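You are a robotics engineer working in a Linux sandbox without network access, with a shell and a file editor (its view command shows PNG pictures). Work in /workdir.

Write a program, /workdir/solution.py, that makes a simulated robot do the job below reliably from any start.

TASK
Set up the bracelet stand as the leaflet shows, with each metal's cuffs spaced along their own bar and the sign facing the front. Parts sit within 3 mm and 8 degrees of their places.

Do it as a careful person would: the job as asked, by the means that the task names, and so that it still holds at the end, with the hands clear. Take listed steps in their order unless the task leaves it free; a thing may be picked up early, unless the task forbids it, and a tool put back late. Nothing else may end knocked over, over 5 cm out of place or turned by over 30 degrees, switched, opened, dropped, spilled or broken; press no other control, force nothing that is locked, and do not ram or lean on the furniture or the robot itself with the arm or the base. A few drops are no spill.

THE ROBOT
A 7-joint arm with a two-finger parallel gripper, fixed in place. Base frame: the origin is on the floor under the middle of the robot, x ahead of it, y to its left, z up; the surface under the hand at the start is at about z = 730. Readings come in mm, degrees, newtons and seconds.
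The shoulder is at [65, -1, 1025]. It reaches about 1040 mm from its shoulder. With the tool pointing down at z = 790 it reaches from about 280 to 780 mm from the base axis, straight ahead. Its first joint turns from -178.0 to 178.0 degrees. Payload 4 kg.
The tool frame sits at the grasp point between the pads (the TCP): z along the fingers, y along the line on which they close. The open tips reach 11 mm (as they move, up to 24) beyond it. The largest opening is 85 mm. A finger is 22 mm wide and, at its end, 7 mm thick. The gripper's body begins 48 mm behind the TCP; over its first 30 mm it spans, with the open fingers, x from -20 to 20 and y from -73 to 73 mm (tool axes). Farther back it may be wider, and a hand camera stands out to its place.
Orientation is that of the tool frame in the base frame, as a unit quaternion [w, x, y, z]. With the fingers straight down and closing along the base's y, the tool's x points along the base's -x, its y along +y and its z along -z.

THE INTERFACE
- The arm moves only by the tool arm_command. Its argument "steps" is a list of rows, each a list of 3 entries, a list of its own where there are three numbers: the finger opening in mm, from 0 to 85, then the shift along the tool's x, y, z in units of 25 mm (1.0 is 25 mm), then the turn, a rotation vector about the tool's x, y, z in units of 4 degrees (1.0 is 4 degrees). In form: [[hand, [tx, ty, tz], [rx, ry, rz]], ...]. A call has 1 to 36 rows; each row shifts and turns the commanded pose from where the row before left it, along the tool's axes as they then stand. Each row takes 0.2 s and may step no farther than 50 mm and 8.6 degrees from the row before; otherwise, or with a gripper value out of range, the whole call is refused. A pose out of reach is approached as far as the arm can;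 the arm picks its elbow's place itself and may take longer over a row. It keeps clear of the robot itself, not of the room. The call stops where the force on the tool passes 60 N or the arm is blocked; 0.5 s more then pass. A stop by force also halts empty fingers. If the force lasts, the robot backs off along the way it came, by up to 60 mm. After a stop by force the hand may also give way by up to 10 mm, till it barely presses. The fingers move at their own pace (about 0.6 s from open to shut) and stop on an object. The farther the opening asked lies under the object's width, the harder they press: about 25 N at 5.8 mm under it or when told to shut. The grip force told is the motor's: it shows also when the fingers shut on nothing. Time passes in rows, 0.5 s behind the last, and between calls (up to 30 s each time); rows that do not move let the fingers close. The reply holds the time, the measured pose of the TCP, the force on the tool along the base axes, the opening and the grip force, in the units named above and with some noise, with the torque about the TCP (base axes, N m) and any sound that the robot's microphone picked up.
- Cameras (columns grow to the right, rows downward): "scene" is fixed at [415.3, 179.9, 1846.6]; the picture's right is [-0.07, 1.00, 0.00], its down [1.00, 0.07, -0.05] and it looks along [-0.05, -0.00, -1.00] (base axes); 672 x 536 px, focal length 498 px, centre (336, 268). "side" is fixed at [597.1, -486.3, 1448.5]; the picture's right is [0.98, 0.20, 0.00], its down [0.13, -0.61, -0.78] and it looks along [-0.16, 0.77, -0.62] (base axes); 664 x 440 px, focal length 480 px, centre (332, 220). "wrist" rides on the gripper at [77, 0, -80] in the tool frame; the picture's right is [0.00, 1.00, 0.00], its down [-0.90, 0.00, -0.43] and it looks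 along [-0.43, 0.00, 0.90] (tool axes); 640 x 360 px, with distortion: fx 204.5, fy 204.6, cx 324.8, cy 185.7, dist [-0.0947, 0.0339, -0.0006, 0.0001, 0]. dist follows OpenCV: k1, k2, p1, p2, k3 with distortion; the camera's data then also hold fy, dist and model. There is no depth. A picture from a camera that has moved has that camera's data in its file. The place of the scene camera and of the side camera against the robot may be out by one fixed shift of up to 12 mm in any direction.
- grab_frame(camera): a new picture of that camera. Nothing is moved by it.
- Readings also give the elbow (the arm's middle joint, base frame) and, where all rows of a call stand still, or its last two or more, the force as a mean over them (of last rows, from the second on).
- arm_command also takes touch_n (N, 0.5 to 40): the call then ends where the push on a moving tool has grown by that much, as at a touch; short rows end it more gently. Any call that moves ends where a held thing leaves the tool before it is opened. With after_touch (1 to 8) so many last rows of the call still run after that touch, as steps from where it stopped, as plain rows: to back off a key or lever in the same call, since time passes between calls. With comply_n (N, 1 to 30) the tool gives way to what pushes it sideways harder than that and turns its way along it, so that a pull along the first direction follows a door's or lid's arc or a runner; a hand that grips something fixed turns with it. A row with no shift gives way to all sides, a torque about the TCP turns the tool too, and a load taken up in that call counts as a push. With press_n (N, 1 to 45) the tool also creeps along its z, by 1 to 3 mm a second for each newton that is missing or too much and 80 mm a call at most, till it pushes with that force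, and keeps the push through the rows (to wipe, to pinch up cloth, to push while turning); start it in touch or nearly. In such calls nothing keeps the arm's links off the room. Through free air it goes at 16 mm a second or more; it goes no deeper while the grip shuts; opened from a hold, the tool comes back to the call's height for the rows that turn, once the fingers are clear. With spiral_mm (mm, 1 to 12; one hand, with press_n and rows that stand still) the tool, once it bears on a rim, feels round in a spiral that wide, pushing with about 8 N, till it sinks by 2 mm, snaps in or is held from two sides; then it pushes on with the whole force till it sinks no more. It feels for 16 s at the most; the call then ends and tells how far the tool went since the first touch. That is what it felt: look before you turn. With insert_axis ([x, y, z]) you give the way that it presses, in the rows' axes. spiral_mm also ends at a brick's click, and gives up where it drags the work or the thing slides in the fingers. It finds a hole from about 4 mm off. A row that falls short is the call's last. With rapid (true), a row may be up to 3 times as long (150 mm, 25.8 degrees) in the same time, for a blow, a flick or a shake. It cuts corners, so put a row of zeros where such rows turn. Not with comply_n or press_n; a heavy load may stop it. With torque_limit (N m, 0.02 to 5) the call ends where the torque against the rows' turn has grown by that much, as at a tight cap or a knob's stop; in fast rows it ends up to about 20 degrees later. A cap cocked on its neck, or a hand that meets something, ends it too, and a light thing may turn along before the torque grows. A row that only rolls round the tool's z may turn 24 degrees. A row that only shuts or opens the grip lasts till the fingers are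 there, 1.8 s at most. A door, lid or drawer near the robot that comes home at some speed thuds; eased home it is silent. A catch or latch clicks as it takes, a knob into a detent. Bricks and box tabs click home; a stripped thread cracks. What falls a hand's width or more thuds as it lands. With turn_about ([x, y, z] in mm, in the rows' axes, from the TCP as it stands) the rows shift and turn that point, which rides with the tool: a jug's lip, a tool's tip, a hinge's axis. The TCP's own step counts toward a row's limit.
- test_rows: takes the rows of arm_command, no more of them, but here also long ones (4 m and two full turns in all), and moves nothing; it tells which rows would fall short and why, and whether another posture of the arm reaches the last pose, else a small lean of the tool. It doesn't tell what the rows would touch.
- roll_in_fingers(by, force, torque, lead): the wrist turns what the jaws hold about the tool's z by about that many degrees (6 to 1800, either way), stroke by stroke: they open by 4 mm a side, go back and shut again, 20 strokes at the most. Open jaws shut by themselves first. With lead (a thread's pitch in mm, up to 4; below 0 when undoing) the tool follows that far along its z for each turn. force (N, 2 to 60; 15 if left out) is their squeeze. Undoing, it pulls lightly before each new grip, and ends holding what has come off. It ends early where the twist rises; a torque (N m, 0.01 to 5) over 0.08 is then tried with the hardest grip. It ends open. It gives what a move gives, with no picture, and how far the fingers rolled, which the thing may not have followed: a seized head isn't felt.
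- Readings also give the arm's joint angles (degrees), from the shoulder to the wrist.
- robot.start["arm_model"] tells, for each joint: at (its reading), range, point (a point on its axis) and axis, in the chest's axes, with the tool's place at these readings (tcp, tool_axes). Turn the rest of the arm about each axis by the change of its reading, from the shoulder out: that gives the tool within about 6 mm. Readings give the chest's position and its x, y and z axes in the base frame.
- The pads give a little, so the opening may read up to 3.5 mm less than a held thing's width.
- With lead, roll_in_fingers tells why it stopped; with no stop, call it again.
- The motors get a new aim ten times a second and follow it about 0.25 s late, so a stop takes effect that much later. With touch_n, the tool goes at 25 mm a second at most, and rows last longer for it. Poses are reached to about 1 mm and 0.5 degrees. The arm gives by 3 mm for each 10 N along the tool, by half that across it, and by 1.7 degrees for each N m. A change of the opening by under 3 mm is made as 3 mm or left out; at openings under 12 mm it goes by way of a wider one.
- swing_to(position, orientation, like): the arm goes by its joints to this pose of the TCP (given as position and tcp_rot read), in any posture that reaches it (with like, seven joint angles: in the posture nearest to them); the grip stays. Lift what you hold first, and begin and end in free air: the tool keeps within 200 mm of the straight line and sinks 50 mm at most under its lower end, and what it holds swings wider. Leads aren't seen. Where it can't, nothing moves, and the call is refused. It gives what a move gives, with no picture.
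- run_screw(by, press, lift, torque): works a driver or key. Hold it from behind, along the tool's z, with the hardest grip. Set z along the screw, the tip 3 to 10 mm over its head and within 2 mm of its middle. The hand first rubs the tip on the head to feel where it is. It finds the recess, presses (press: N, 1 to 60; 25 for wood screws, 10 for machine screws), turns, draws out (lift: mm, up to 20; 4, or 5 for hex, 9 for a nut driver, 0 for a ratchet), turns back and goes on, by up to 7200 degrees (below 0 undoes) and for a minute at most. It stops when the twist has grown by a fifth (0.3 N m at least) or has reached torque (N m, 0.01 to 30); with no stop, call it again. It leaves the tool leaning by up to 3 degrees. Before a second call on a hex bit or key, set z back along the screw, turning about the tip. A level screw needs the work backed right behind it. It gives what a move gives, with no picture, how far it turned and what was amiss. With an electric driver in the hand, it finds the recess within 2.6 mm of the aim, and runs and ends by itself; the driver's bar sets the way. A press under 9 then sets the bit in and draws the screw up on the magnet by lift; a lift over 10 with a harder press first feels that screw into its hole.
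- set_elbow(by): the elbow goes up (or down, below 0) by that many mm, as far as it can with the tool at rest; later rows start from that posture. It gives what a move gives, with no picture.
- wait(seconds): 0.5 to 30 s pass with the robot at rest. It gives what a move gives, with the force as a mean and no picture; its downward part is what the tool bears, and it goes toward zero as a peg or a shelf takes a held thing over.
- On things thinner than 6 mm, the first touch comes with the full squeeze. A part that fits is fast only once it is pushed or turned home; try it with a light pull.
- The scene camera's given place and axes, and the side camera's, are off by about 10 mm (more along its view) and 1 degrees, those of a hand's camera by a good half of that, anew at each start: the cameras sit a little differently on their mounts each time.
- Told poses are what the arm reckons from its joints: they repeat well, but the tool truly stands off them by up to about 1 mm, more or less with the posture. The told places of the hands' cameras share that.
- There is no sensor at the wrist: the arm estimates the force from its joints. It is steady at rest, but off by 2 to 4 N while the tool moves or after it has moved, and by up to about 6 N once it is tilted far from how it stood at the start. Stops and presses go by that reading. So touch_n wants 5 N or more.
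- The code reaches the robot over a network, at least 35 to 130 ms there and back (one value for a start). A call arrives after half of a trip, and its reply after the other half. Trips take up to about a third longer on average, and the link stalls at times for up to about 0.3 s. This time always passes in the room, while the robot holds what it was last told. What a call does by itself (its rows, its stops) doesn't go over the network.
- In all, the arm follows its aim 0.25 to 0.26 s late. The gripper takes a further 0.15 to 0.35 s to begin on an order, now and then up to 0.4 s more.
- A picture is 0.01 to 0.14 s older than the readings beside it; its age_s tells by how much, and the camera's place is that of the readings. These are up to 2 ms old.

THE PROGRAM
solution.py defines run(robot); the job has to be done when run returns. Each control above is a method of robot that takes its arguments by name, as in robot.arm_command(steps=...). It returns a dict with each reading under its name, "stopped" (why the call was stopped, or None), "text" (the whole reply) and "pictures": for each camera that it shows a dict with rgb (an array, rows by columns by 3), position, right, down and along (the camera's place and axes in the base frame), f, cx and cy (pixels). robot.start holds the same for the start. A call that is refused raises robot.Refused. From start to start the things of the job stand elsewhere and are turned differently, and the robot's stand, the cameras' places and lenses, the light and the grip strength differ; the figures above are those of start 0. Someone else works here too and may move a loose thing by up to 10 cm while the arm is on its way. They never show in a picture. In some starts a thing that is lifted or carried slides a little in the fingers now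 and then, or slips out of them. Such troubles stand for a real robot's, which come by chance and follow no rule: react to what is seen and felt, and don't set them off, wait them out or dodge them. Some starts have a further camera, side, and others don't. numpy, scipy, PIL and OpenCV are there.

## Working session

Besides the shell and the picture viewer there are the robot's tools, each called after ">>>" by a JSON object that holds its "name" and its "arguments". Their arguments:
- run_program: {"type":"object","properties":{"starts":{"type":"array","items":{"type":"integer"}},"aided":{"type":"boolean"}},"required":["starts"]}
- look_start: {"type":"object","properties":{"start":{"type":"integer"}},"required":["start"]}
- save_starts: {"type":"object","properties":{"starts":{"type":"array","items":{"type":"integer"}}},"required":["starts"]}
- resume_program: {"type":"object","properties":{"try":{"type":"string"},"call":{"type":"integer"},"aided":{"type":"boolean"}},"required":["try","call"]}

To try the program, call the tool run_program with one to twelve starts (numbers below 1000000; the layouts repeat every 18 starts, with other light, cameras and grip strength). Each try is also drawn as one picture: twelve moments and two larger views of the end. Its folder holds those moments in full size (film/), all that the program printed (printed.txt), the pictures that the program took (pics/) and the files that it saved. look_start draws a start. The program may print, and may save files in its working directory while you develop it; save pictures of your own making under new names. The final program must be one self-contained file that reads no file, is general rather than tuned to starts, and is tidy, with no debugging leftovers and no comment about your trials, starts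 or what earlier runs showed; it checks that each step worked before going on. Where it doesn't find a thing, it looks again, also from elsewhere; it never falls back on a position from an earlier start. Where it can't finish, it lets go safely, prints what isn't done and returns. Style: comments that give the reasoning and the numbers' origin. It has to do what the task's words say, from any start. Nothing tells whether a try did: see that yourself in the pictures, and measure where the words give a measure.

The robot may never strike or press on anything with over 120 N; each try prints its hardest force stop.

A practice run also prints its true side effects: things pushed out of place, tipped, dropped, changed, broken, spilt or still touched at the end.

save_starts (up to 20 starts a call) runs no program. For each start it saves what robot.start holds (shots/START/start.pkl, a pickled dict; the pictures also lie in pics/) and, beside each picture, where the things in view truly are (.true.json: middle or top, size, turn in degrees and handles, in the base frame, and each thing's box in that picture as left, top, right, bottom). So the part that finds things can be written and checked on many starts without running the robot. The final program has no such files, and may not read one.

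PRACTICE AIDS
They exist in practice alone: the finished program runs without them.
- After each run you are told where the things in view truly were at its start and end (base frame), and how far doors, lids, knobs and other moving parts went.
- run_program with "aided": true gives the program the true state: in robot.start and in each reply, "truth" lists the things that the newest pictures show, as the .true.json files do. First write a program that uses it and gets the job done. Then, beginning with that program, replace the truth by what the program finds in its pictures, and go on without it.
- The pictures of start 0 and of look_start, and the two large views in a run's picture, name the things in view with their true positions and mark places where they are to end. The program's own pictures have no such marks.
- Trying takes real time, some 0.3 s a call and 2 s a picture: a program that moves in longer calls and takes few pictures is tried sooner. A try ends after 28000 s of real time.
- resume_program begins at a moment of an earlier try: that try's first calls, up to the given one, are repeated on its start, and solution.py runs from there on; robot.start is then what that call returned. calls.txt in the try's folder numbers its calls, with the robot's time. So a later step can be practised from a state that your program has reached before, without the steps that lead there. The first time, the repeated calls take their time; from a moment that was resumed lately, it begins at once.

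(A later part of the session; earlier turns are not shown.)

View /workdir/v/a.png

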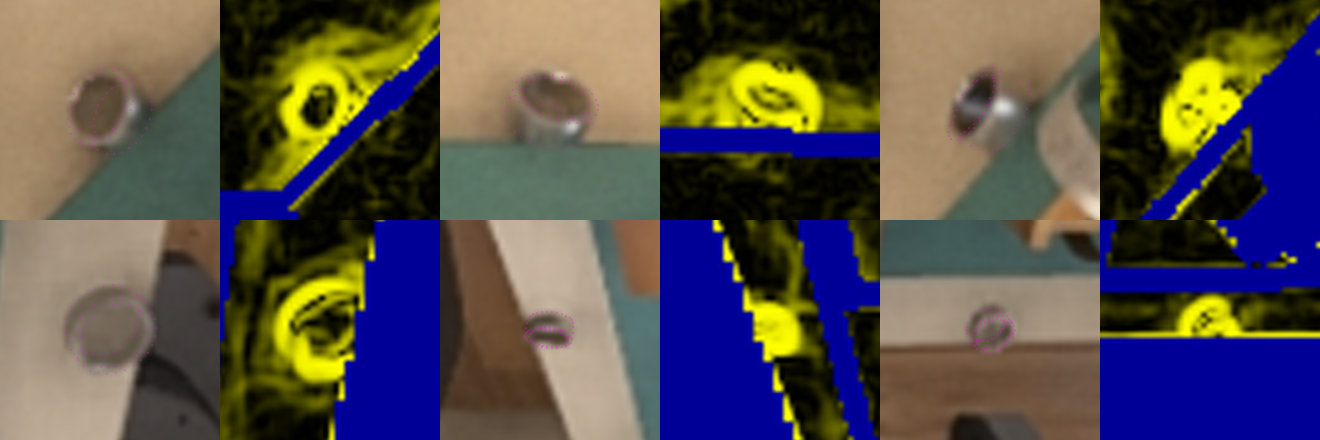

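```bash
cd /workdir && ls && wc -l src/* && cat build.py && cat src/a_*.py src/b_*.py
```

```text
build.py
cal7.pkl
core.py
dbg.py
exp1.py
exp2.py
exp3.py
exp4.py
lib0.py
m1.py
m2.py
m3.py
m4.py
m5.py
m6.py
meas.py
mont.py
off.py
pics
runs
shots
solution.py
src
src_v1
start0
t1.py
t10.py
t11.py
t12.py
t2.py
t3.py
t4.py
t5.py
t6.py
t7.py
t8.py
t9.py
v
x_drop.py
x_run.py
x_survey.py
  223 src/a_geometry.py
  167 src/b_kit.py
  265 src/c_vision.py
  117 src/d_arm.py
  165 src/e_bench.py
  167 src/f_parts.py
  128 src/g_survey.py
   46 src/h_plan.py
  126 src/i_job.py
 1404 total
import glob,sys,re
s='\n\n'.join(open(f).read().rstrip('\n')+'\n' for f in sorted(glob.glob('/workdir/src/[a-y]_*.py')))
open('/workdir/core.py','w').write(s+'\ndef log(*a): print(*a)\n')
if len(sys.argv)>1 and sys.argv[1]=='final': open('/workdir/solution.py','w').write(''.join(l for l in s.splitlines(True) if '# DBG' not in l))
elif len(sys.argv)>1: open('/workdir/solution.py','w').write(s+'\n\n'+'\n'.join(open(f).read() for f in sys.argv[1:]))
"""Sets up the bracelet stand in the order of its leaflet.

Everything is planned in the stand's frame: the origin lies on top of the base board, midway
between its two long slots; u runs to the right (to the cuff racks), v to the back (to the
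leaflet), z up. Lengths are in mm, angles in degrees, poses are 4 x 4 matrices.

The sizes of the kit were measured by triangulation in hand-camera pictures; the places of the
parts on the finished stand are read off the leaflet. Where the kit lies, how the hand camera sits
on its mount and where each part is are found anew, by fitting these shapes to edges in pictures.
"""
import functools
import itertools

import cv2
import numpy as np
from scipy.spatial.transform import Rotation


class Trouble(Exception):
    """A step did not go as it should; the text says what was seen or felt."""


# ---------------------------------------------------------------- poses

X, Y, Z = np.eye(3)


def pose(position=(0, 0, 0), rotation=np.eye(3)):
    T = np.eye(4)
    T[:3, :3], T[:3, 3] = rotation, position
    return T


def shift(x, y, z):
    return pose((x, y, z))


def up(height):
    return shift(0, 0, height)


def turn(axis, degrees):
    return pose(rotation=cv2.Rodrigues(np.radians(degrees) * np.asarray(axis, float))[0])


def inverse(T):
    return pose(-T[:3, :3].T @ T[:3, 3], T[:3, :3].T)


def apply(T, points):
    return np.asarray(points, float) @ T[:3, :3].T + T[:3, 3]


def from_twist(twist):
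    """The pose for three shifts and a rotation vector in degrees."""
    return shift(*twist[:3]) @ turn(twist[3:], 1)


def to_twist(T):
    return np.r_[T[:3, 3], np.degrees(Rotation.from_matrix(T[:3, :3]).as_rotvec())]


def apart(A, B):
    """Distance and angle between two poses."""
    twist = to_twist(inverse(A) @ B)
    return np.linalg.norm(twist[:3]), np.linalg.norm(twist[3:])


def between(A, B, share):
    return A @ from_twist(share * to_twist(inverse(A) @ B))


def unit(vectors):
    return vectors / (np.linalg.norm(vectors, axis=-1, keepdims=True) + 1e-9)


def heading(degrees, elevation=0):
    a, e = np.radians([degrees, elevation])
    return np.array([np.cos(a) * np.cos(e), np.sin(a) * np.cos(e), np.sin(e)])


def hand_down(yaw, tilt=0, roll=0):
    """Fingers down with the camera's side towards yaw; tilt swings the tips to that side."""
    return turn(Z, yaw) @ turn(X, 180) @ turn(Y, tilt) @ turn(X, roll)


# ---------------------------------------------------------------- shapes

class Solid:
    """A box, or a cylinder about its z; serves to tell what is hidden and what is in the way."""

    def __init__(self, T, half, is_round=False):
        self.T, self.half, self.is_round = T, np.asarray(half, float), is_round
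        self.radius = np.linalg.norm(self.half)

    def moved(self, T):
        return Solid(T @ self.T, self.half, self.is_round)

    def local(self, points):
        return (points - self.T[:3, 3]) @ self.T[:3, :3]

    def distance(self, points):
        p = np.abs(self.local(points))
        if self.is_round:
            out = np.c_[np.hypot(p[:, 0], p[:, 1]), p[:, 2]] - self.half[1:]
        else:
            out = p - self.half
        return np.linalg.norm(np.maximum(out, 0), axis=1) + np.minimum(out.max(axis=1), 0)

    def hides(self, points, eye, grow):
        """Which of the points this solid, grown by so many mm, hides from the eye."""
        half = np.maximum(self.half + grow, 0.2)
        p = self.local(points)
        ray = self.local(eye) - p + 1e-9
        a, b = (-half - p) / ray, (half - p) / ray
        enter, leave = np.minimum(a, b).max(axis=1), np.maximum(a, b).min(axis=1)
        if self.is_round:
            square = (ray[:, :2] ** 2).sum(axis=1)
            middle = -(p[:, :2] * ray[:, :2]).sum(axis=1) / square
            spread = middle ** 2 - ((p[:, :2] ** 2).sum(axis=1) - half[0] ** 2) / square
            spread = np.sqrt(np.maximum(spread, 0))
            enter, leave = np.maximum(enter, middle - spread), np.minimum(leave, middle + spread)
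        return (enter < leave) & (leave > 0) & (enter < 1)

    def skin(self, spacing):
        """Points all over the surface."""
        counts = np.ceil(2 * self.half / spacing).astype(int) + 1 + self.is_round
        grid = np.stack(np.meshgrid(*[np.linspace(-1, 1, n) for n in counts]), -1).reshape(-1, 3)
        grid = grid[np.abs(grid).max(axis=1) > 0.999]
        if self.is_round:
            grid[:, :2] = unit(grid[:, :2]) * np.abs(grid[:, :2]).max(axis=1, keepdims=True)
        return apply(self.T, grid * self.half)


def box(centre, size):
    return Solid(pose(centre), np.divide(size, 2))


def cylinder(centre, radius, length, along_x=False):
    return Solid(pose(centre) @ turn(Y, 90 * along_x), (radius, radius, length / 2), True)


def link(a, b, thickness, width):
    """A box between two points (y, z), so wide along x."""
    dy, dz = np.subtract(b, a)
    T = shift(0, *np.add(a, b) / 2) @ turn(X, np.degrees(np.arctan2(dz, dy)))
    return Solid(T, (width / 2, np.hypot(dy, dz) / 2, thickness / 2))


def edge(a, b, normal_1, normal_2, crease, polarity=0, spacing=2.5):
    """Rows of: point, direction, the two faces' normals, whether it shows as a crease, polarity."""
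    a, b = np.asarray(a, float), np.asarray(b, float)
    length = np.linalg.norm(b - a)
    count = max(1, int(length / spacing))
    points = a + np.outer((np.arange(count) + 0.5) / count, b - a)
    rest = np.r_[(b - a) / length, normal_1, normal_2, crease, polarity]
    return np.c_[points, np.tile(rest, (count, 1))]


def prism_edges(outline, width, creases=True, spacing=2.5):
    """Edges of an anticlockwise outline in (y, z) that is drawn out along x."""
    corners = np.c_[np.zeros(len(outline)), outline]
    following = np.roll(corners, -1, axis=0)
    normals = unit(np.cross(following - corners, X))
    half, rows = X * width / 2, []
    for a, b, normal, before in zip(corners, following, normals, np.roll(normals, 1, axis=0)):
        rows += [edge(a + s * half, b + s * half, normal, s * X, creases, 0, spacing)
                 for s in (-1, 1)]
        rows.append(edge(a - half, a + half, normal, before, creases and normal @ before < 0.8,
                         0, spacing))
    return np.vstack(rows)


def moved_edges(T, rows):
    turned = [rows[:, k:k + 3] @ T[:3, :3].T for k in (3, 6, 9)]
    return np.hstack([apply(T, rows[:, :3]), *turned, rows[:, 12:]])


def box_edges(centre, size, spacing=2.5):
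    outline = np.array([(-1, -1), (1, -1), (1, 1), (-1, 1)]) * np.divide(size[1:], 2)
    return moved_edges(pose(centre), prism_edges(outline, size[0], spacing=spacing))


def lathe_edges(profile, spacing=2.5, facets=28):
    """Edges of a profile of (radius, z), given anticlockwise, that is spun about z."""
    corners = np.array([(r, 0, z) for r, z in profile], float)
    normals = unit(np.cross(Y, np.diff(corners, axis=0)))
    back, on = (turn(Z, s * 180 / facets)[:3, :3] for s in (-1, 1))
    rows = []
    for k, normal in enumerate(normals):
        if abs(normal[0]) > 0.1:
            rows.append(edge(corners[k], corners[k + 1], back @ normal, on @ normal, False, 0,
                             spacing))
        if k and corners[k, 0] > 0:
            rows.append(edge(corners[k] - Y / 2, corners[k] + Y / 2, normal, normals[k - 1],
                             normal @ normals[k - 1] < 0.5))
    rows = np.vstack(rows)
    return np.vstack([moved_edges(turn(Z, 360 * k / facets), rows) for k in range(facets)])


def flat_edges(centre, size, polarity, spacing):
    """A level rectangle that is redder (+1) or less red (-1) inside than around it."""
    c = [np.add(centre, (a * size[0] / 2, b * size[1] / 2, 0))
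         for a, b in ((-1, -1), (1, -1), (1, 1), (-1, 1))]
    return np.vstack([edge(c[k - 1], c[k], Z, Z, True, polarity, spacing) for k in range(4)])


class Shape:
    def __init__(self, edges, solids, twins=(np.eye(4),)):
        """twins are the turns that leave the shape as it looks."""
        self.edges, self.solids, self.twins = np.vstack(edges), solids, twins
        self.skin = np.vstack([s.skin(max(6, s.radius / 12)) for s in solids])
        self.middle = (self.skin.min(axis=0) + self.skin.max(axis=0)) / 2
        self.radius = np.linalg.norm(self.skin - self.middle, axis=1).max()

    def outline(self, eye):
        """The edge rows that face the eye as outlines or as clear creases."""
        rows = self.edges
        ray = unit(eye - rows[:, :3])
        a, b = (ray * rows[:, 6:9]).sum(axis=1), (ray * rows[:, 9:12]).sum(axis=1)
        shown = (a * b < 0) | ((rows[:, 12] > 0) & (np.minimum(a, b) > 0.25))
        end_on = np.abs((ray * rows[:, 3:6]).sum(axis=1)) > 0.96
        return rows[shown & ~end_on]
# ---------------------------------------------------------------- the kit

MAT_Z, TABLE_Z = -18, -27
TABLE_HEIGHT = 730                                   # in the robot's frame, as the task gives it
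TABLE = ((0, 215, TABLE_Z), (1134, 780))              # middle of the top, size
MAT = ((35, 30, MAT_Z), (860, 320))
BOARD = ((35, -10, 0), (320, 210))
SLOT_U, SLOT_SIZE = 100, (10, 121)
SIGN_V, SIGN_SLOT_SIZE = -103.7, (141.4, 7)
HOLE, HOLE_SIZE = (160, -40), (14.8, 14.8)
TAB_DEPTH, PEG_DEPTH, SIGN_DEPTH = 13.5, 13, 12
NOTCHES = ((-62, 55), (0, 85), (62, 115))            # v and z of their floors, front to back
BAR_RADIUS, BAR_END = 12, 12
CUFF_RADIUS, CUFF_WALL, CUFF_WIDTH = 29, 1.8, 13
CUFF_PLACES = (-55, 0, 55)                           # along the bar, from the view "from above"
CUFF_METALS = ("copper", "brass", "aluminium")       # front to back, as the leaflet shows
FLANGE_TOP, RING_HEIGHT = 10, 8
RACK_V, RACK_U, RAIL_TOP = (-70, 30, 130), (246, 424), 44
RACK_PLACES = (287, 335, 383)
SIDE_HOLDERS = ((-329, 70), (-377, 70))
SIGN_HOLDER = (-237, -102)
HALF_TURN = (np.eye(4), turn(Z, 180))


def side_shape():
    outline = [(-85, 0), (-60, 0), (-60, -TAB_DEPTH), (60, -TAB_DEPTH), (60, 0), (85, 0)]
    solids = [box((0, 0, -TAB_DEPTH / 2), (9, 120, TAB_DEPTH))]
    for (v, floor), (front, back) in zip(NOTCHES[::-1], ((31, 85), (-31, 31), (-85, -31))):
        top = floor + 15
        outline += [(back, top), (v + 9, top), (v + 6.5, top - 2.5), (v + 6.5, floor),
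                    (v - 6.5, floor), (v - 6.5, top - 2.5), (v - 9, top), (front, top)]
        solids += [link((front, floor / 2), (back, floor / 2), floor, 9),
                   link((front, floor + 7.5), (v - 8, floor + 7.5), 15, 9),
                   link((v + 8, floor + 7.5), (back, floor + 7.5), 15, 9)]
    return Shape([prism_edges(outline, 9)], solids)


def bar_shape():
    velvet = lathe_edges([(0, -94), (BAR_RADIUS, -94), (BAR_RADIUS, 94), (0, 94)], 5)
    ends = [((s * 103, 0, 0), (18, BAR_END, BAR_END)) for s in (-1, 1)]
    return Shape([moved_edges(turn(Y, 90), velvet)] + [box_edges(*end, 2) for end in ends],
                 [cylinder((0, 0, 0), BAR_RADIUS, 188, True)] + [box(*end) for end in ends],
                 [half @ turn(X, roll) for half in HALF_TURN for roll in (0, 90, 180, 270)])


def cuff_shape():
    def arc(radius, count):                          # the gap at the bottom spans 64 degrees
        angles = np.radians(np.linspace(-58, 238, count))
        return radius * np.c_[np.cos(angles), np.sin(angles)]

    outline = np.vstack([arc(CUFF_RADIUS, 45), arc(CUFF_RADIUS - CUFF_WALL, 45)[::-1]])
    middle = arc(CUFF_RADIUS - CUFF_WALL / 2, 15)
    solids = [link(a, b, 1.2, CUFF_WIDTH) for a, b in zip(middle, middle[1:])]
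    return Shape([prism_edges(outline, CUFF_WIDTH, creases=False)], solids, HALF_TURN)


def post_shape():
    profile = [(0, 0), (14.6, 0), (14.6, FLANGE_TOP), (8.3, FLANGE_TOP), (8.3, 40), (2, 62), (0, 62)]
    return Shape([lathe_edges(profile), PEG.edges],
                 [*PEG.solids, cylinder((0, 0, 5), 14.6, 10), cylinder((0, 0, 25), 8.3, 30),
                  cylinder((0, 0, 45), 5.4, 10), cylinder((0, 0, 56), 2, 12)],
                 [turn(Z, angle) for angle in (0, 90, 180, 270)])


def ring_shape():
    low, high = -RING_HEIGHT / 2, RING_HEIGHT / 2
    edges = lathe_edges([(9, low), (11, low), (11, high), (9, high), (9, low), (11, low)])
    corners = [10 * heading(angle)[:2] for angle in range(0, 361, 45)]
    walls = [link(a, b, 1.2, RING_HEIGHT).moved(turn(Y, 90)) for a, b in zip(corners, corners[1:])]
    return Shape([edges], walls, (np.eye(4), turn(X, 180)))


def fixture_shape():
    """What is fixed: mat, board, racks and holders."""
    edges = [flat_edges(*MAT, -1, 10), flat_edges(*BOARD, 1, 5),
             flat_edges((0, SIGN_V, 0), SIGN_SLOT_SIZE, -1, 3),
             flat_edges((*HOLE, 0), HOLE_SIZE, -1, 2)]
    edges += [flat_edges((s * SLOT_U, 0, 0), SLOT_SIZE, -1, 3) for s in (-1, 1)]
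    solids = [box(np.subtract(top, (0, 0, depth / 2)), (*size, depth))
              for (top, size), depth in ((MAT, 9), (BOARD, 18))]
    for v in RACK_V:
        solids += [box((u, v, 15), (8, 20, 66)) for u in RACK_U]
        solids.append(box((335, v, RAIL_TOP - 4), (170, 8, 8)))
        edges += [flat_edges((u, v, 48), (8, 20), 1, 3) for u in RACK_U]
        edges.append(flat_edges((335, v, RAIL_TOP), (170, 8), 1, 5))
    solids += [box((*place, -13), (21, 133, 10)) for place in SIDE_HOLDERS]
    solids += [box((*SIGN_HOLDER, -13), (153, 18, 10)), box((35, 152, -12), (26, 26, 12))]
    solids += [cylinder((u, 152, -16), 7.4, 4) for u in (110, 175)]
    edges.append(flat_edges((35, 152, -6), (25.6, 25.6), 1, 3))
    return Shape(edges, solids)


def box_shape(centre, size, spacing, twins=HALF_TURN):
    return Shape([box_edges(centre, size, spacing)], [box(centre, size)], twins)


PEG = box_shape((0, 0, -PEG_DEPTH / 2), (13.8, 13.8, PEG_DEPTH), 1.2)
SIDE, BAR, CUFF, POST, RING = side_shape(), bar_shape(), cuff_shape(), post_shape(), ring_shape()
SIGN = box_shape((0, 0, 21), (140, 6, 42), 2.5)
FIXTURES = fixture_shape()

# The leaflet is an A3 card that leans back by 30 degrees; its origin is the middle of its foot.
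LEAFLET = Shape([moved_edges(turn(X, 60), flat_edges((0, 148, 0), (420, 297), 0, 10))],
                [box((0, 148, -3), (420, 297, 6)).moved(turn(X, 60))])

# Only to be kept clear of: the table, the wall at its left end and the cloth behind the racks.
SURROUNDINGS = [box(TABLE[0] - 20 * Z, (*TABLE[1], 40)), box((-570, 200, 300), (40, 900, 700)),
                box((440, 350, TABLE_Z + 20), (300, 190, 40))]


def over(area, u, v, margin=0):
    (middle_u, middle_v, _), (length, width) = area
    return (abs(u - middle_u) < length / 2 + margin) & (abs(v - middle_v) < width / 2 + margin)


def ground(u, v):
    return np.where(over(BOARD, u, v), 0, np.where(over(MAT, u, v), MAT_Z, TABLE_Z))


# ---------------------------------------------------------------- the hand

def tip_reach(opening):
    """How far the tips stand beyond the TCP: they swing on links of 57 mm."""
    return np.sqrt(57.15 ** 2 - (opening / 2 - 5) ** 2) - 33


@functools.lru_cache(maxsize=None)
def hand_solids(opening):
    """Fingers and palm in the tool frame, as measured in side views of the hand."""
    pad, tip = opening / 2, tip_reach(opening)
    solids = [box((0, 0, -80), (42, 84, 40)), box((0, 0, -54), (30, 44, 12))]
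    for s in (-1, 1):
        inner, outer = (s * (pad + 8), tip - 44), (s * (pad + 25.5), tip - 51)
        crank = (s * 60, -65 - 24 * (opening / 85) ** 1.2)
        solids += [box((0, s * (pad + 3.75), tip - 18.75), (22, 7.5, 37.5)),
                   box((0, s * (pad + 10.5), tip - 23), (15, 7, 35)),
                   link(inner, outer, 12, 28), link(outer, crank, 13, 32),
                   link((s * 13, -77), inner, 12, 39), cylinder((0, *inner), 6, 30, True),
                   cylinder((0, *outer), 6.3, 29, True), cylinder((0, *crank), 7, 32, True)]
    return solids


# Behind the palm: wrist, hand camera on its stalk, and two housings, all with some mm to spare.
WRIST = [cylinder((0, 0, -165), 42, 130), cylinder((0, 0, -295), 55, 130),
         box((83, 0, -98), (46, 40, 44)), box((52, 0, -120), (36, 24, 30)),
         box((58, 0, -158), (50, 104, 42)), box((-45, 0, -104), (32, 36, 42))]


@functools.lru_cache(maxsize=None)
def hand_skin(opening, spacing):
    return np.vstack([s.skin(spacing) for s in hand_solids(opening)]
                     + [s.skin(max(spacing, 12)) for s in WRIST])


def clearance(points, solids, enough=20):
    """The least distance between the points and the solids, up to enough."""
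    low, high = points.min(axis=0), points.max(axis=0)
    least = enough
    for solid in solids:
        middle, extent = solid.T[:3, 3], np.abs(solid.T[:3, :3]) @ solid.half + enough
        if np.all(middle + extent > low) and np.all(middle - extent < high):
            near = points[(np.abs(points - middle) < extent).all(axis=1)]
            if len(near):
                least = min(least, solid.distance(near).min())
    return least
```

```bash
cd /workdir && cat src/c_*.py
```

```text
# ---------------------------------------------------------------- vision

def told_pose(picture):
    axes = np.column_stack([picture["right"], picture["down"], picture["along"]])
    return pose(picture["position"], Rotation.from_matrix(axes).as_matrix())


def sample(image, pixels):
    """The image at pixels, an array (..., 2) of any shape."""
    flat = np.clip(pixels.reshape(-1, 2), -9, 9999).astype(np.float32)
    grid = np.resize(flat, (-(-len(flat) // 1024) or 1, 1024, 2))
    values = cv2.remap(image, grid, None, cv2.INTER_LINEAR, borderMode=cv2.BORDER_REPLICATE)
    return values.reshape(-1, *image.shape[2:])[:len(flat)].reshape(pixels.shape[:-1] + image.shape[2:])


class View:
    """A picture with its camera's pose, and the fingers that stood in front of it."""

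    def __init__(self, picture, camera, fingers=()):
        self.picture, self.camera, self.fingers = picture, camera, fingers
        self.image = cv2.GaussianBlur(picture["rgb"].astype(np.float32), (0, 0), 0.7)

    @property
    def eye(self):
        return self.camera[:3, 3]

    def project(self, points):
        """Pixels of the points, and whether they lie in the picture."""
        c = self.picture
        local = (points - self.eye) @ self.camera[:3, :3]
        depth = np.maximum(local[..., 2], 1e-3)
        x, y = local[..., 0] / depth, local[..., 1] / depth
        k1, k2, p1, p2, k3 = c.get("dist", np.zeros(5))
        r = x * x + y * y
        scale = 1 + r * (k1 + r * (k2 + r * k3))
        column = c["cx"] + c["f"] * (x * scale + 2 * p1 * x * y + p2 * (r + 2 * x * x))
        row = c["cy"] + c.get("fy", c["f"]) * (y * scale + 2 * p2 * x * y + p1 * (r + 2 * y * y))
        rows, columns = self.image.shape[:2]
        inside = (depth > 15) & (r < 3) & (column > 4) & (column < columns - 5)
        return np.stack([column, row], -1), inside & (row > 4) & (row < rows - 5)

    def unhidden(self, points, solids, grow=-0.5):
        """Which points are in plain sight. Solids shrink a little so as not to hide their own edges."""
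        free = self.project(points)[1]
        rays = unit(points - self.eye)
        for group, by in ((self.fingers, grow + 1.5), (solids, grow)):
            for solid in group:
                middle = solid.T[:3, 3] - self.eye
                aside = middle @ middle - np.maximum(rays @ middle, 0) ** 2
                test = free & (aside < (solid.radius + 2 * max(by, 0)) ** 2)
                if test.any():
                    free[test] = ~solid.hides(points[test], self.eye, by)
        return free

    def outline(self, shape, T):
        return moved_edges(T, shape.outline(apply(inverse(T), self.eye)))

    def across(self, rows):
        """Pixels of edge rows, and the directions along and across the edges in the picture."""
        pixels = self.project(rows[:, :3])[0]
        along = unit(self.project(rows[:, :3] + 0.2 * rows[:, 3:6])[0] - pixels)
        return pixels, along, along[:, ::-1] * (1, -1)

    def match(self, rows, reach):
        """Seeks the colour step within reach pixels across each edge point.

        Returns whether one was found, how many pixels off it lies, and by how many pixels the
        point moves towards it for a mm along u, v and z.
        """
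        pixels, along, normal = self.across(rows)
        steps = np.arange(-reach - 1, reach + 1.01, 0.25)
        line = pixels[:, None] + steps[:, None] * normal[:, None]
        profile = sum(sample(self.image, line + k * along[:, None]) for k in (-1, 0, 1)) / 3
        slope, steps = profile[:, 4:] - profile[:, :-4], steps[2:-2]
        strength = np.linalg.norm(slope, axis=2) * (rows[:, 13:] * slope[..., 0] >= 0)
        inner = strength[:, 2:-2]
        peaks = inner * (inner >= strength[:, 1:-3]) * (inner >= strength[:, 3:-1])
        best = (peaks * np.exp(-0.5 * (steps[2:-2] / reach) ** 2)).argmax(axis=1)
        each = np.arange(len(rows))
        a, b, c = (strength[each, best + k] for k in (0, 2, 4))
        offset = steps[best + 2] + 0.5 * np.clip(0.5 * (a - c) / np.minimum(a - 2 * b + c, -1e-6), -1, 1)
        gain = np.stack([((self.project(rows[:, :3] + 0.1 * axis)[0] - pixels) * normal).sum(axis=1)
                         for axis in (X, Y, Z)], axis=1) / 0.1
        return peaks[each, best] > 5, offset, gain   # grain alone makes steps of up to about 4

    def explain(self, solids):
        """Works out the edges that are left on the table when all that is known is blanked out.

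        Each pixel of field holds the edge's direction as cos and sin of twice its angle, scaled
        down where the edge is faint, and whether the pixel counts.
        """
        c, (height, width) = self.picture, self.image.shape[:2]
        lens = np.array([[c["f"], 0, c["cx"]], [0, c.get("fy", c["f"]), c["cy"]], [0, 0, 1]])
        grid = np.dstack(np.meshgrid(np.arange(0.5, width, 2), np.arange(0.5, height, 2)))
        rays = cv2.undistortPoints(grid.reshape(-1, 1, 2), lens, c.get("dist"))[:, 0]
        rays = np.c_[rays, np.ones(len(rays))] @ self.camera[:3, :3].T
        ends = self.eye + rays * (self.eye[2] - TABLE_Z) / np.maximum(-rays[:, 2:], 0.05)
        counts = self.unhidden(ends, solids, 1.5) & over(TABLE, ends[:, 0], ends[:, 1], -3)
        counts = cv2.resize(counts.reshape(grid.shape[:2]).astype(np.uint8), (width, height),
                            interpolation=cv2.INTER_NEAREST)
        r, g, b = np.moveaxis(self.image + 4, 2, 0)
        cloth = cv2.morphologyEx(np.uint8((b > 1.15 * g) & (b > 1.4 * r)), cv2.MORPH_CLOSE, np.ones((9, 9)))
        counts[cv2.dilate(cv2.erode(cloth, np.ones((3, 3))), np.ones((9, 9))) > 0] = 0
        rows = FIXTURES.edges[self.project(FIXTURES.edges[:, :3])[1]]
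        lines = [self.project(rows[:, :3] + by * rows[:, 3:6])[0] for by in (-5, 5)]
        cv2.polylines(counts, list(np.stack(lines, 1).round().astype(np.int32)), False, 0, 3)
        dx, dy = (cv2.Sobel(self.image, cv2.CV_32F, *order, scale=1 / 8) for order in ((1, 0), (0, 1)))
        field = np.dstack([(dx * dx - dy * dy).sum(axis=2), 2 * (dx * dy).sum(axis=2)])
        field /= (dx * dx + dy * dy).sum(axis=2, keepdims=True) + 40
        self.field = np.dstack([field * counts[..., None], counts])

    def agreement(self, rows):
        """The summed agreement of the edges with the field, and how many of their points count."""
        pixels, _, normal = self.across(rows)
        doubled = np.c_[normal[:, 0] ** 2 - normal[:, 1] ** 2, 2 * normal[:, 0] * normal[:, 1]]
        field = sample(self.field, pixels)
        return np.array([(field[:, :2] * doubled).sum(), field[:, 2].sum()])

    def evidence(self, points, blur):
        """Which points the field shows, and for those the six numbers that, multiplied with
        products(d, d), give the agreement of an edge that runs along d through the point."""
        pixels, shown = self.project(points)
        field = sample(cv2.GaussianBlur(self.field, (0, 0), blur), pixels[shown])
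        shown[shown] = field[:, 2] > 0.3
        field = field[field[:, 2] > 0.3]
        ray = unit(points[shown] - self.eye)
        x = unit(np.cross(self.camera[:3, 1], ray))
        y = np.cross(ray, x)
        form = field[:, :1] * (products(y, y) - products(x, x)) - 2 * field[:, 1:2] * products(x, y)
        return shown, form


def products(a, b):
    """The six entries of the symmetric product of vectors, scaled so that dot products hold."""
    i, j = [0, 1, 2, 0, 0, 1], [0, 1, 2, 1, 2, 2]
    return (a[:, i] * b[:, j] + a[:, j] * b[:, i]) / np.sqrt([4, 4, 4, 2, 2, 2])


def twist_gain(points, gain, T):
    """Pixels per mm and per degree, for shifts along and turns about the axes of T."""
    lever = np.cross(points - T[:3, 3], gain)
    return np.c_[gain @ T[:3, :3], np.radians(lever @ T[:3, :3])]


def robust_step(gains, offsets, sigma, so_far, reach):
    """The step that best explains the offsets; sigma is how far each unknown may be from zero.

    Stray matches are weighted down. Errors along one edge are much alike, so a point counts as if
    it were good to one pixel only.
    """
    prior = 1 / np.square(sigma)
    step = np.zeros(len(prior))
    for scale in np.geomspace(reach, max(0.4, reach / 5), 6):
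        weighted = gains.T / (1 + ((offsets - gains @ step) / scale) ** 2)
        step = np.linalg.solve(weighted @ gains + np.diag(prior), weighted @ offsets - prior * so_far)
    return step


def fit(shape, T, views, solids, sigma, axes=np.eye(4), reaches=(6, 4, 2.5, 1.5)):
    """Moves the shape from T onto the edges in the views.

    sigma tells how far it may be off along and about axes (given in the shape's frame). Returns the
    pose, the share of its visible edge points that lie on edges, and their number.
    """
    start = T @ axes
    for reach in (*reaches, None):
        in_the_way = solids + [s.moved(T) for s in shape.solids]
        gains, offsets, seen = [np.zeros((0, 6))], [np.zeros(0)], 0
        for view in views:
            rows = view.outline(shape, T)
            rows = rows[view.unhidden(rows[:, :3], in_the_way)]
            if len(rows):
                found, offset, gain = view.match(rows, reach or 2.5)
                gains.append(twist_gain(rows[found, :3], gain[found], T @ axes))
                offsets.append(offset[found])
                seen += len(rows)
        gains, offsets = np.vstack(gains), np.concatenate(offsets)
        if reach:
            step = robust_step(gains, offsets, sigma, to_twist(inverse(start) @ T @ axes), reach)
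            T = T @ axes @ from_twist(step) @ inverse(axes)
    return T, np.sum(np.abs(offsets) < 1) / max(seen, 1), seen


def likeness(shape, T, views, solids):
    """How well the leftover edges in the views show the shape at T; 1 at best."""
    in_the_way = solids + [s.moved(T) for s in shape.solids]
    sums = np.array([0.0, 50])                       # keeps scraps of an outline from winning
    for view in views:
        rows = view.outline(shape, T)
        rows = rows[view.unhidden(rows[:, :3], in_the_way)]
        if len(rows):
            sums += view.agreement(rows)
    return sums[0] / sums[1]


def nearest(views, point, count):
    showing = [view for view in views if view.unhidden(point[None], [])[0]]
    return sorted(showing, key=lambda view: np.linalg.norm(view.eye - point))[:count]


def scan(shape, turns, views, low, high, spacing, keep):
    """The poses, with the shape's middle between low and high, that the leftover edges vote for.

    The edges of all views are gathered in a grid over the table. They meet in the same cells only
    where they truly are, so sliding the turned shape through the grid finds it at any height.
    """
    turned = []
    for R in turns:                                  # 90 of the edge points that show from above
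        rows = np.vstack([shape.outline(300 * heading(a, 62) @ R[:3, :3]) for a in range(0, 360, 72)])
        turned.append(moved_edges(R @ pose(-shape.middle), rows[np.linspace(0, len(rows) - 1, 90).astype(int)]))
    cells = np.round([edges[:, :3] / spacing for edges in turned]).astype(int)
    first = cells.min(axis=(0, 1))
    size = np.ceil(np.subtract(high, low) / spacing).astype(int) + 1
    whole = size + cells.max(axis=(0, 1)) - first
    points = low + spacing * (first + np.indices(whole).reshape(3, -1).T)
    grid, counts = np.zeros((len(points), 6), np.float32), np.ones(len(points), np.float32)
    free = np.flatnonzero(points[:, 2] > TABLE_Z - spacing)
    for view in views:
        shown, form = view.evidence(points[free], spacing / 3.5)
        grid[free[shown]] += form
        counts[free[shown]] += 1
    grid = (grid / counts[:, None]).reshape(*whole, 6)
    best, which = np.full(size, -np.inf, np.float32), np.zeros(size, int)
    for k, (edges, corners) in enumerate(zip(turned, cells - first)):
        votes = np.zeros(size, np.float32)
        for corner, form in zip(corners, products(edges[:, 3:6], edges[:, 3:6]).astype(np.float32)):
            votes += grid[tuple(map(slice, corner, corner + size))] @ form
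        which[votes > best] = k
        best = np.maximum(best, votes)
    chosen, around = [], int(10 / spacing)
    for _ in range(keep):
        cell = np.unravel_index(best.argmax(), size)
        chosen.append(pose(low + spacing * np.array(cell)) @ turns[which[cell]] @ pose(-shape.middle))
        best[tuple(slice(max(c - around, 0), c + around + 1) for c in cell)] = -np.inf
    return chosen


def find_mat(pictures):
    """The stand's frame to some mm, from the green mat as seen in the pictures, or None."""
    size = 4.0                                       # mm a pixel of the plan view
    x, y = np.meshgrid(*[np.arange(-1200, 1200, size)] * 2)
    plan = np.dstack([x, y, np.full_like(x, TABLE_HEIGHT + MAT_Z - TABLE_Z)])
    green = np.zeros(x.shape, np.float32)
    for picture in pictures:
        view = View(picture, told_pose(picture))
        pixels, inside = view.project(plan)
        r, g, b = np.moveaxis(sample(view.image, pixels) + 4, 2, 0)
        green += inside & (g > 1.14 * r) & (b > 0.72 * g) & (b < 1.3 * g)
    green = np.minimum(green, 1)
    a, b = np.meshgrid(*[np.arange(-135, 136) * size] * 2)

    def best_at(yaw):
        c, s = heading(yaw)[:2]
        u, v = a * c + b * s, b * c - a * s
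        bare = over(MAT, u, v) & ~over(BOARD, u, v)
        pattern = np.where(bare, 1, -1.0 * over(MAT, u, v, 25)).astype(np.float32) / np.float32(bare.sum())
        _, score, _, (column, row) = cv2.minMaxLoc(cv2.matchTemplate(green, pattern, cv2.TM_CCORR))
        return score, yaw, x[row + 135, column + 135], y[row + 135, column + 135]

    rough = max(best_at(yaw) for yaw in range(0, 360, 4))[1]
    score, yaw, x0, y0 = max(best_at(rough + d) for d in np.arange(-3, 3.1, 0.5))
    # Parts and the arm cover some of the mat, so well under all of it shows green.
    return shift(x0, y0, TABLE_HEIGHT - TABLE_Z) @ turn(Z, yaw) if score > 0.3 else None
```

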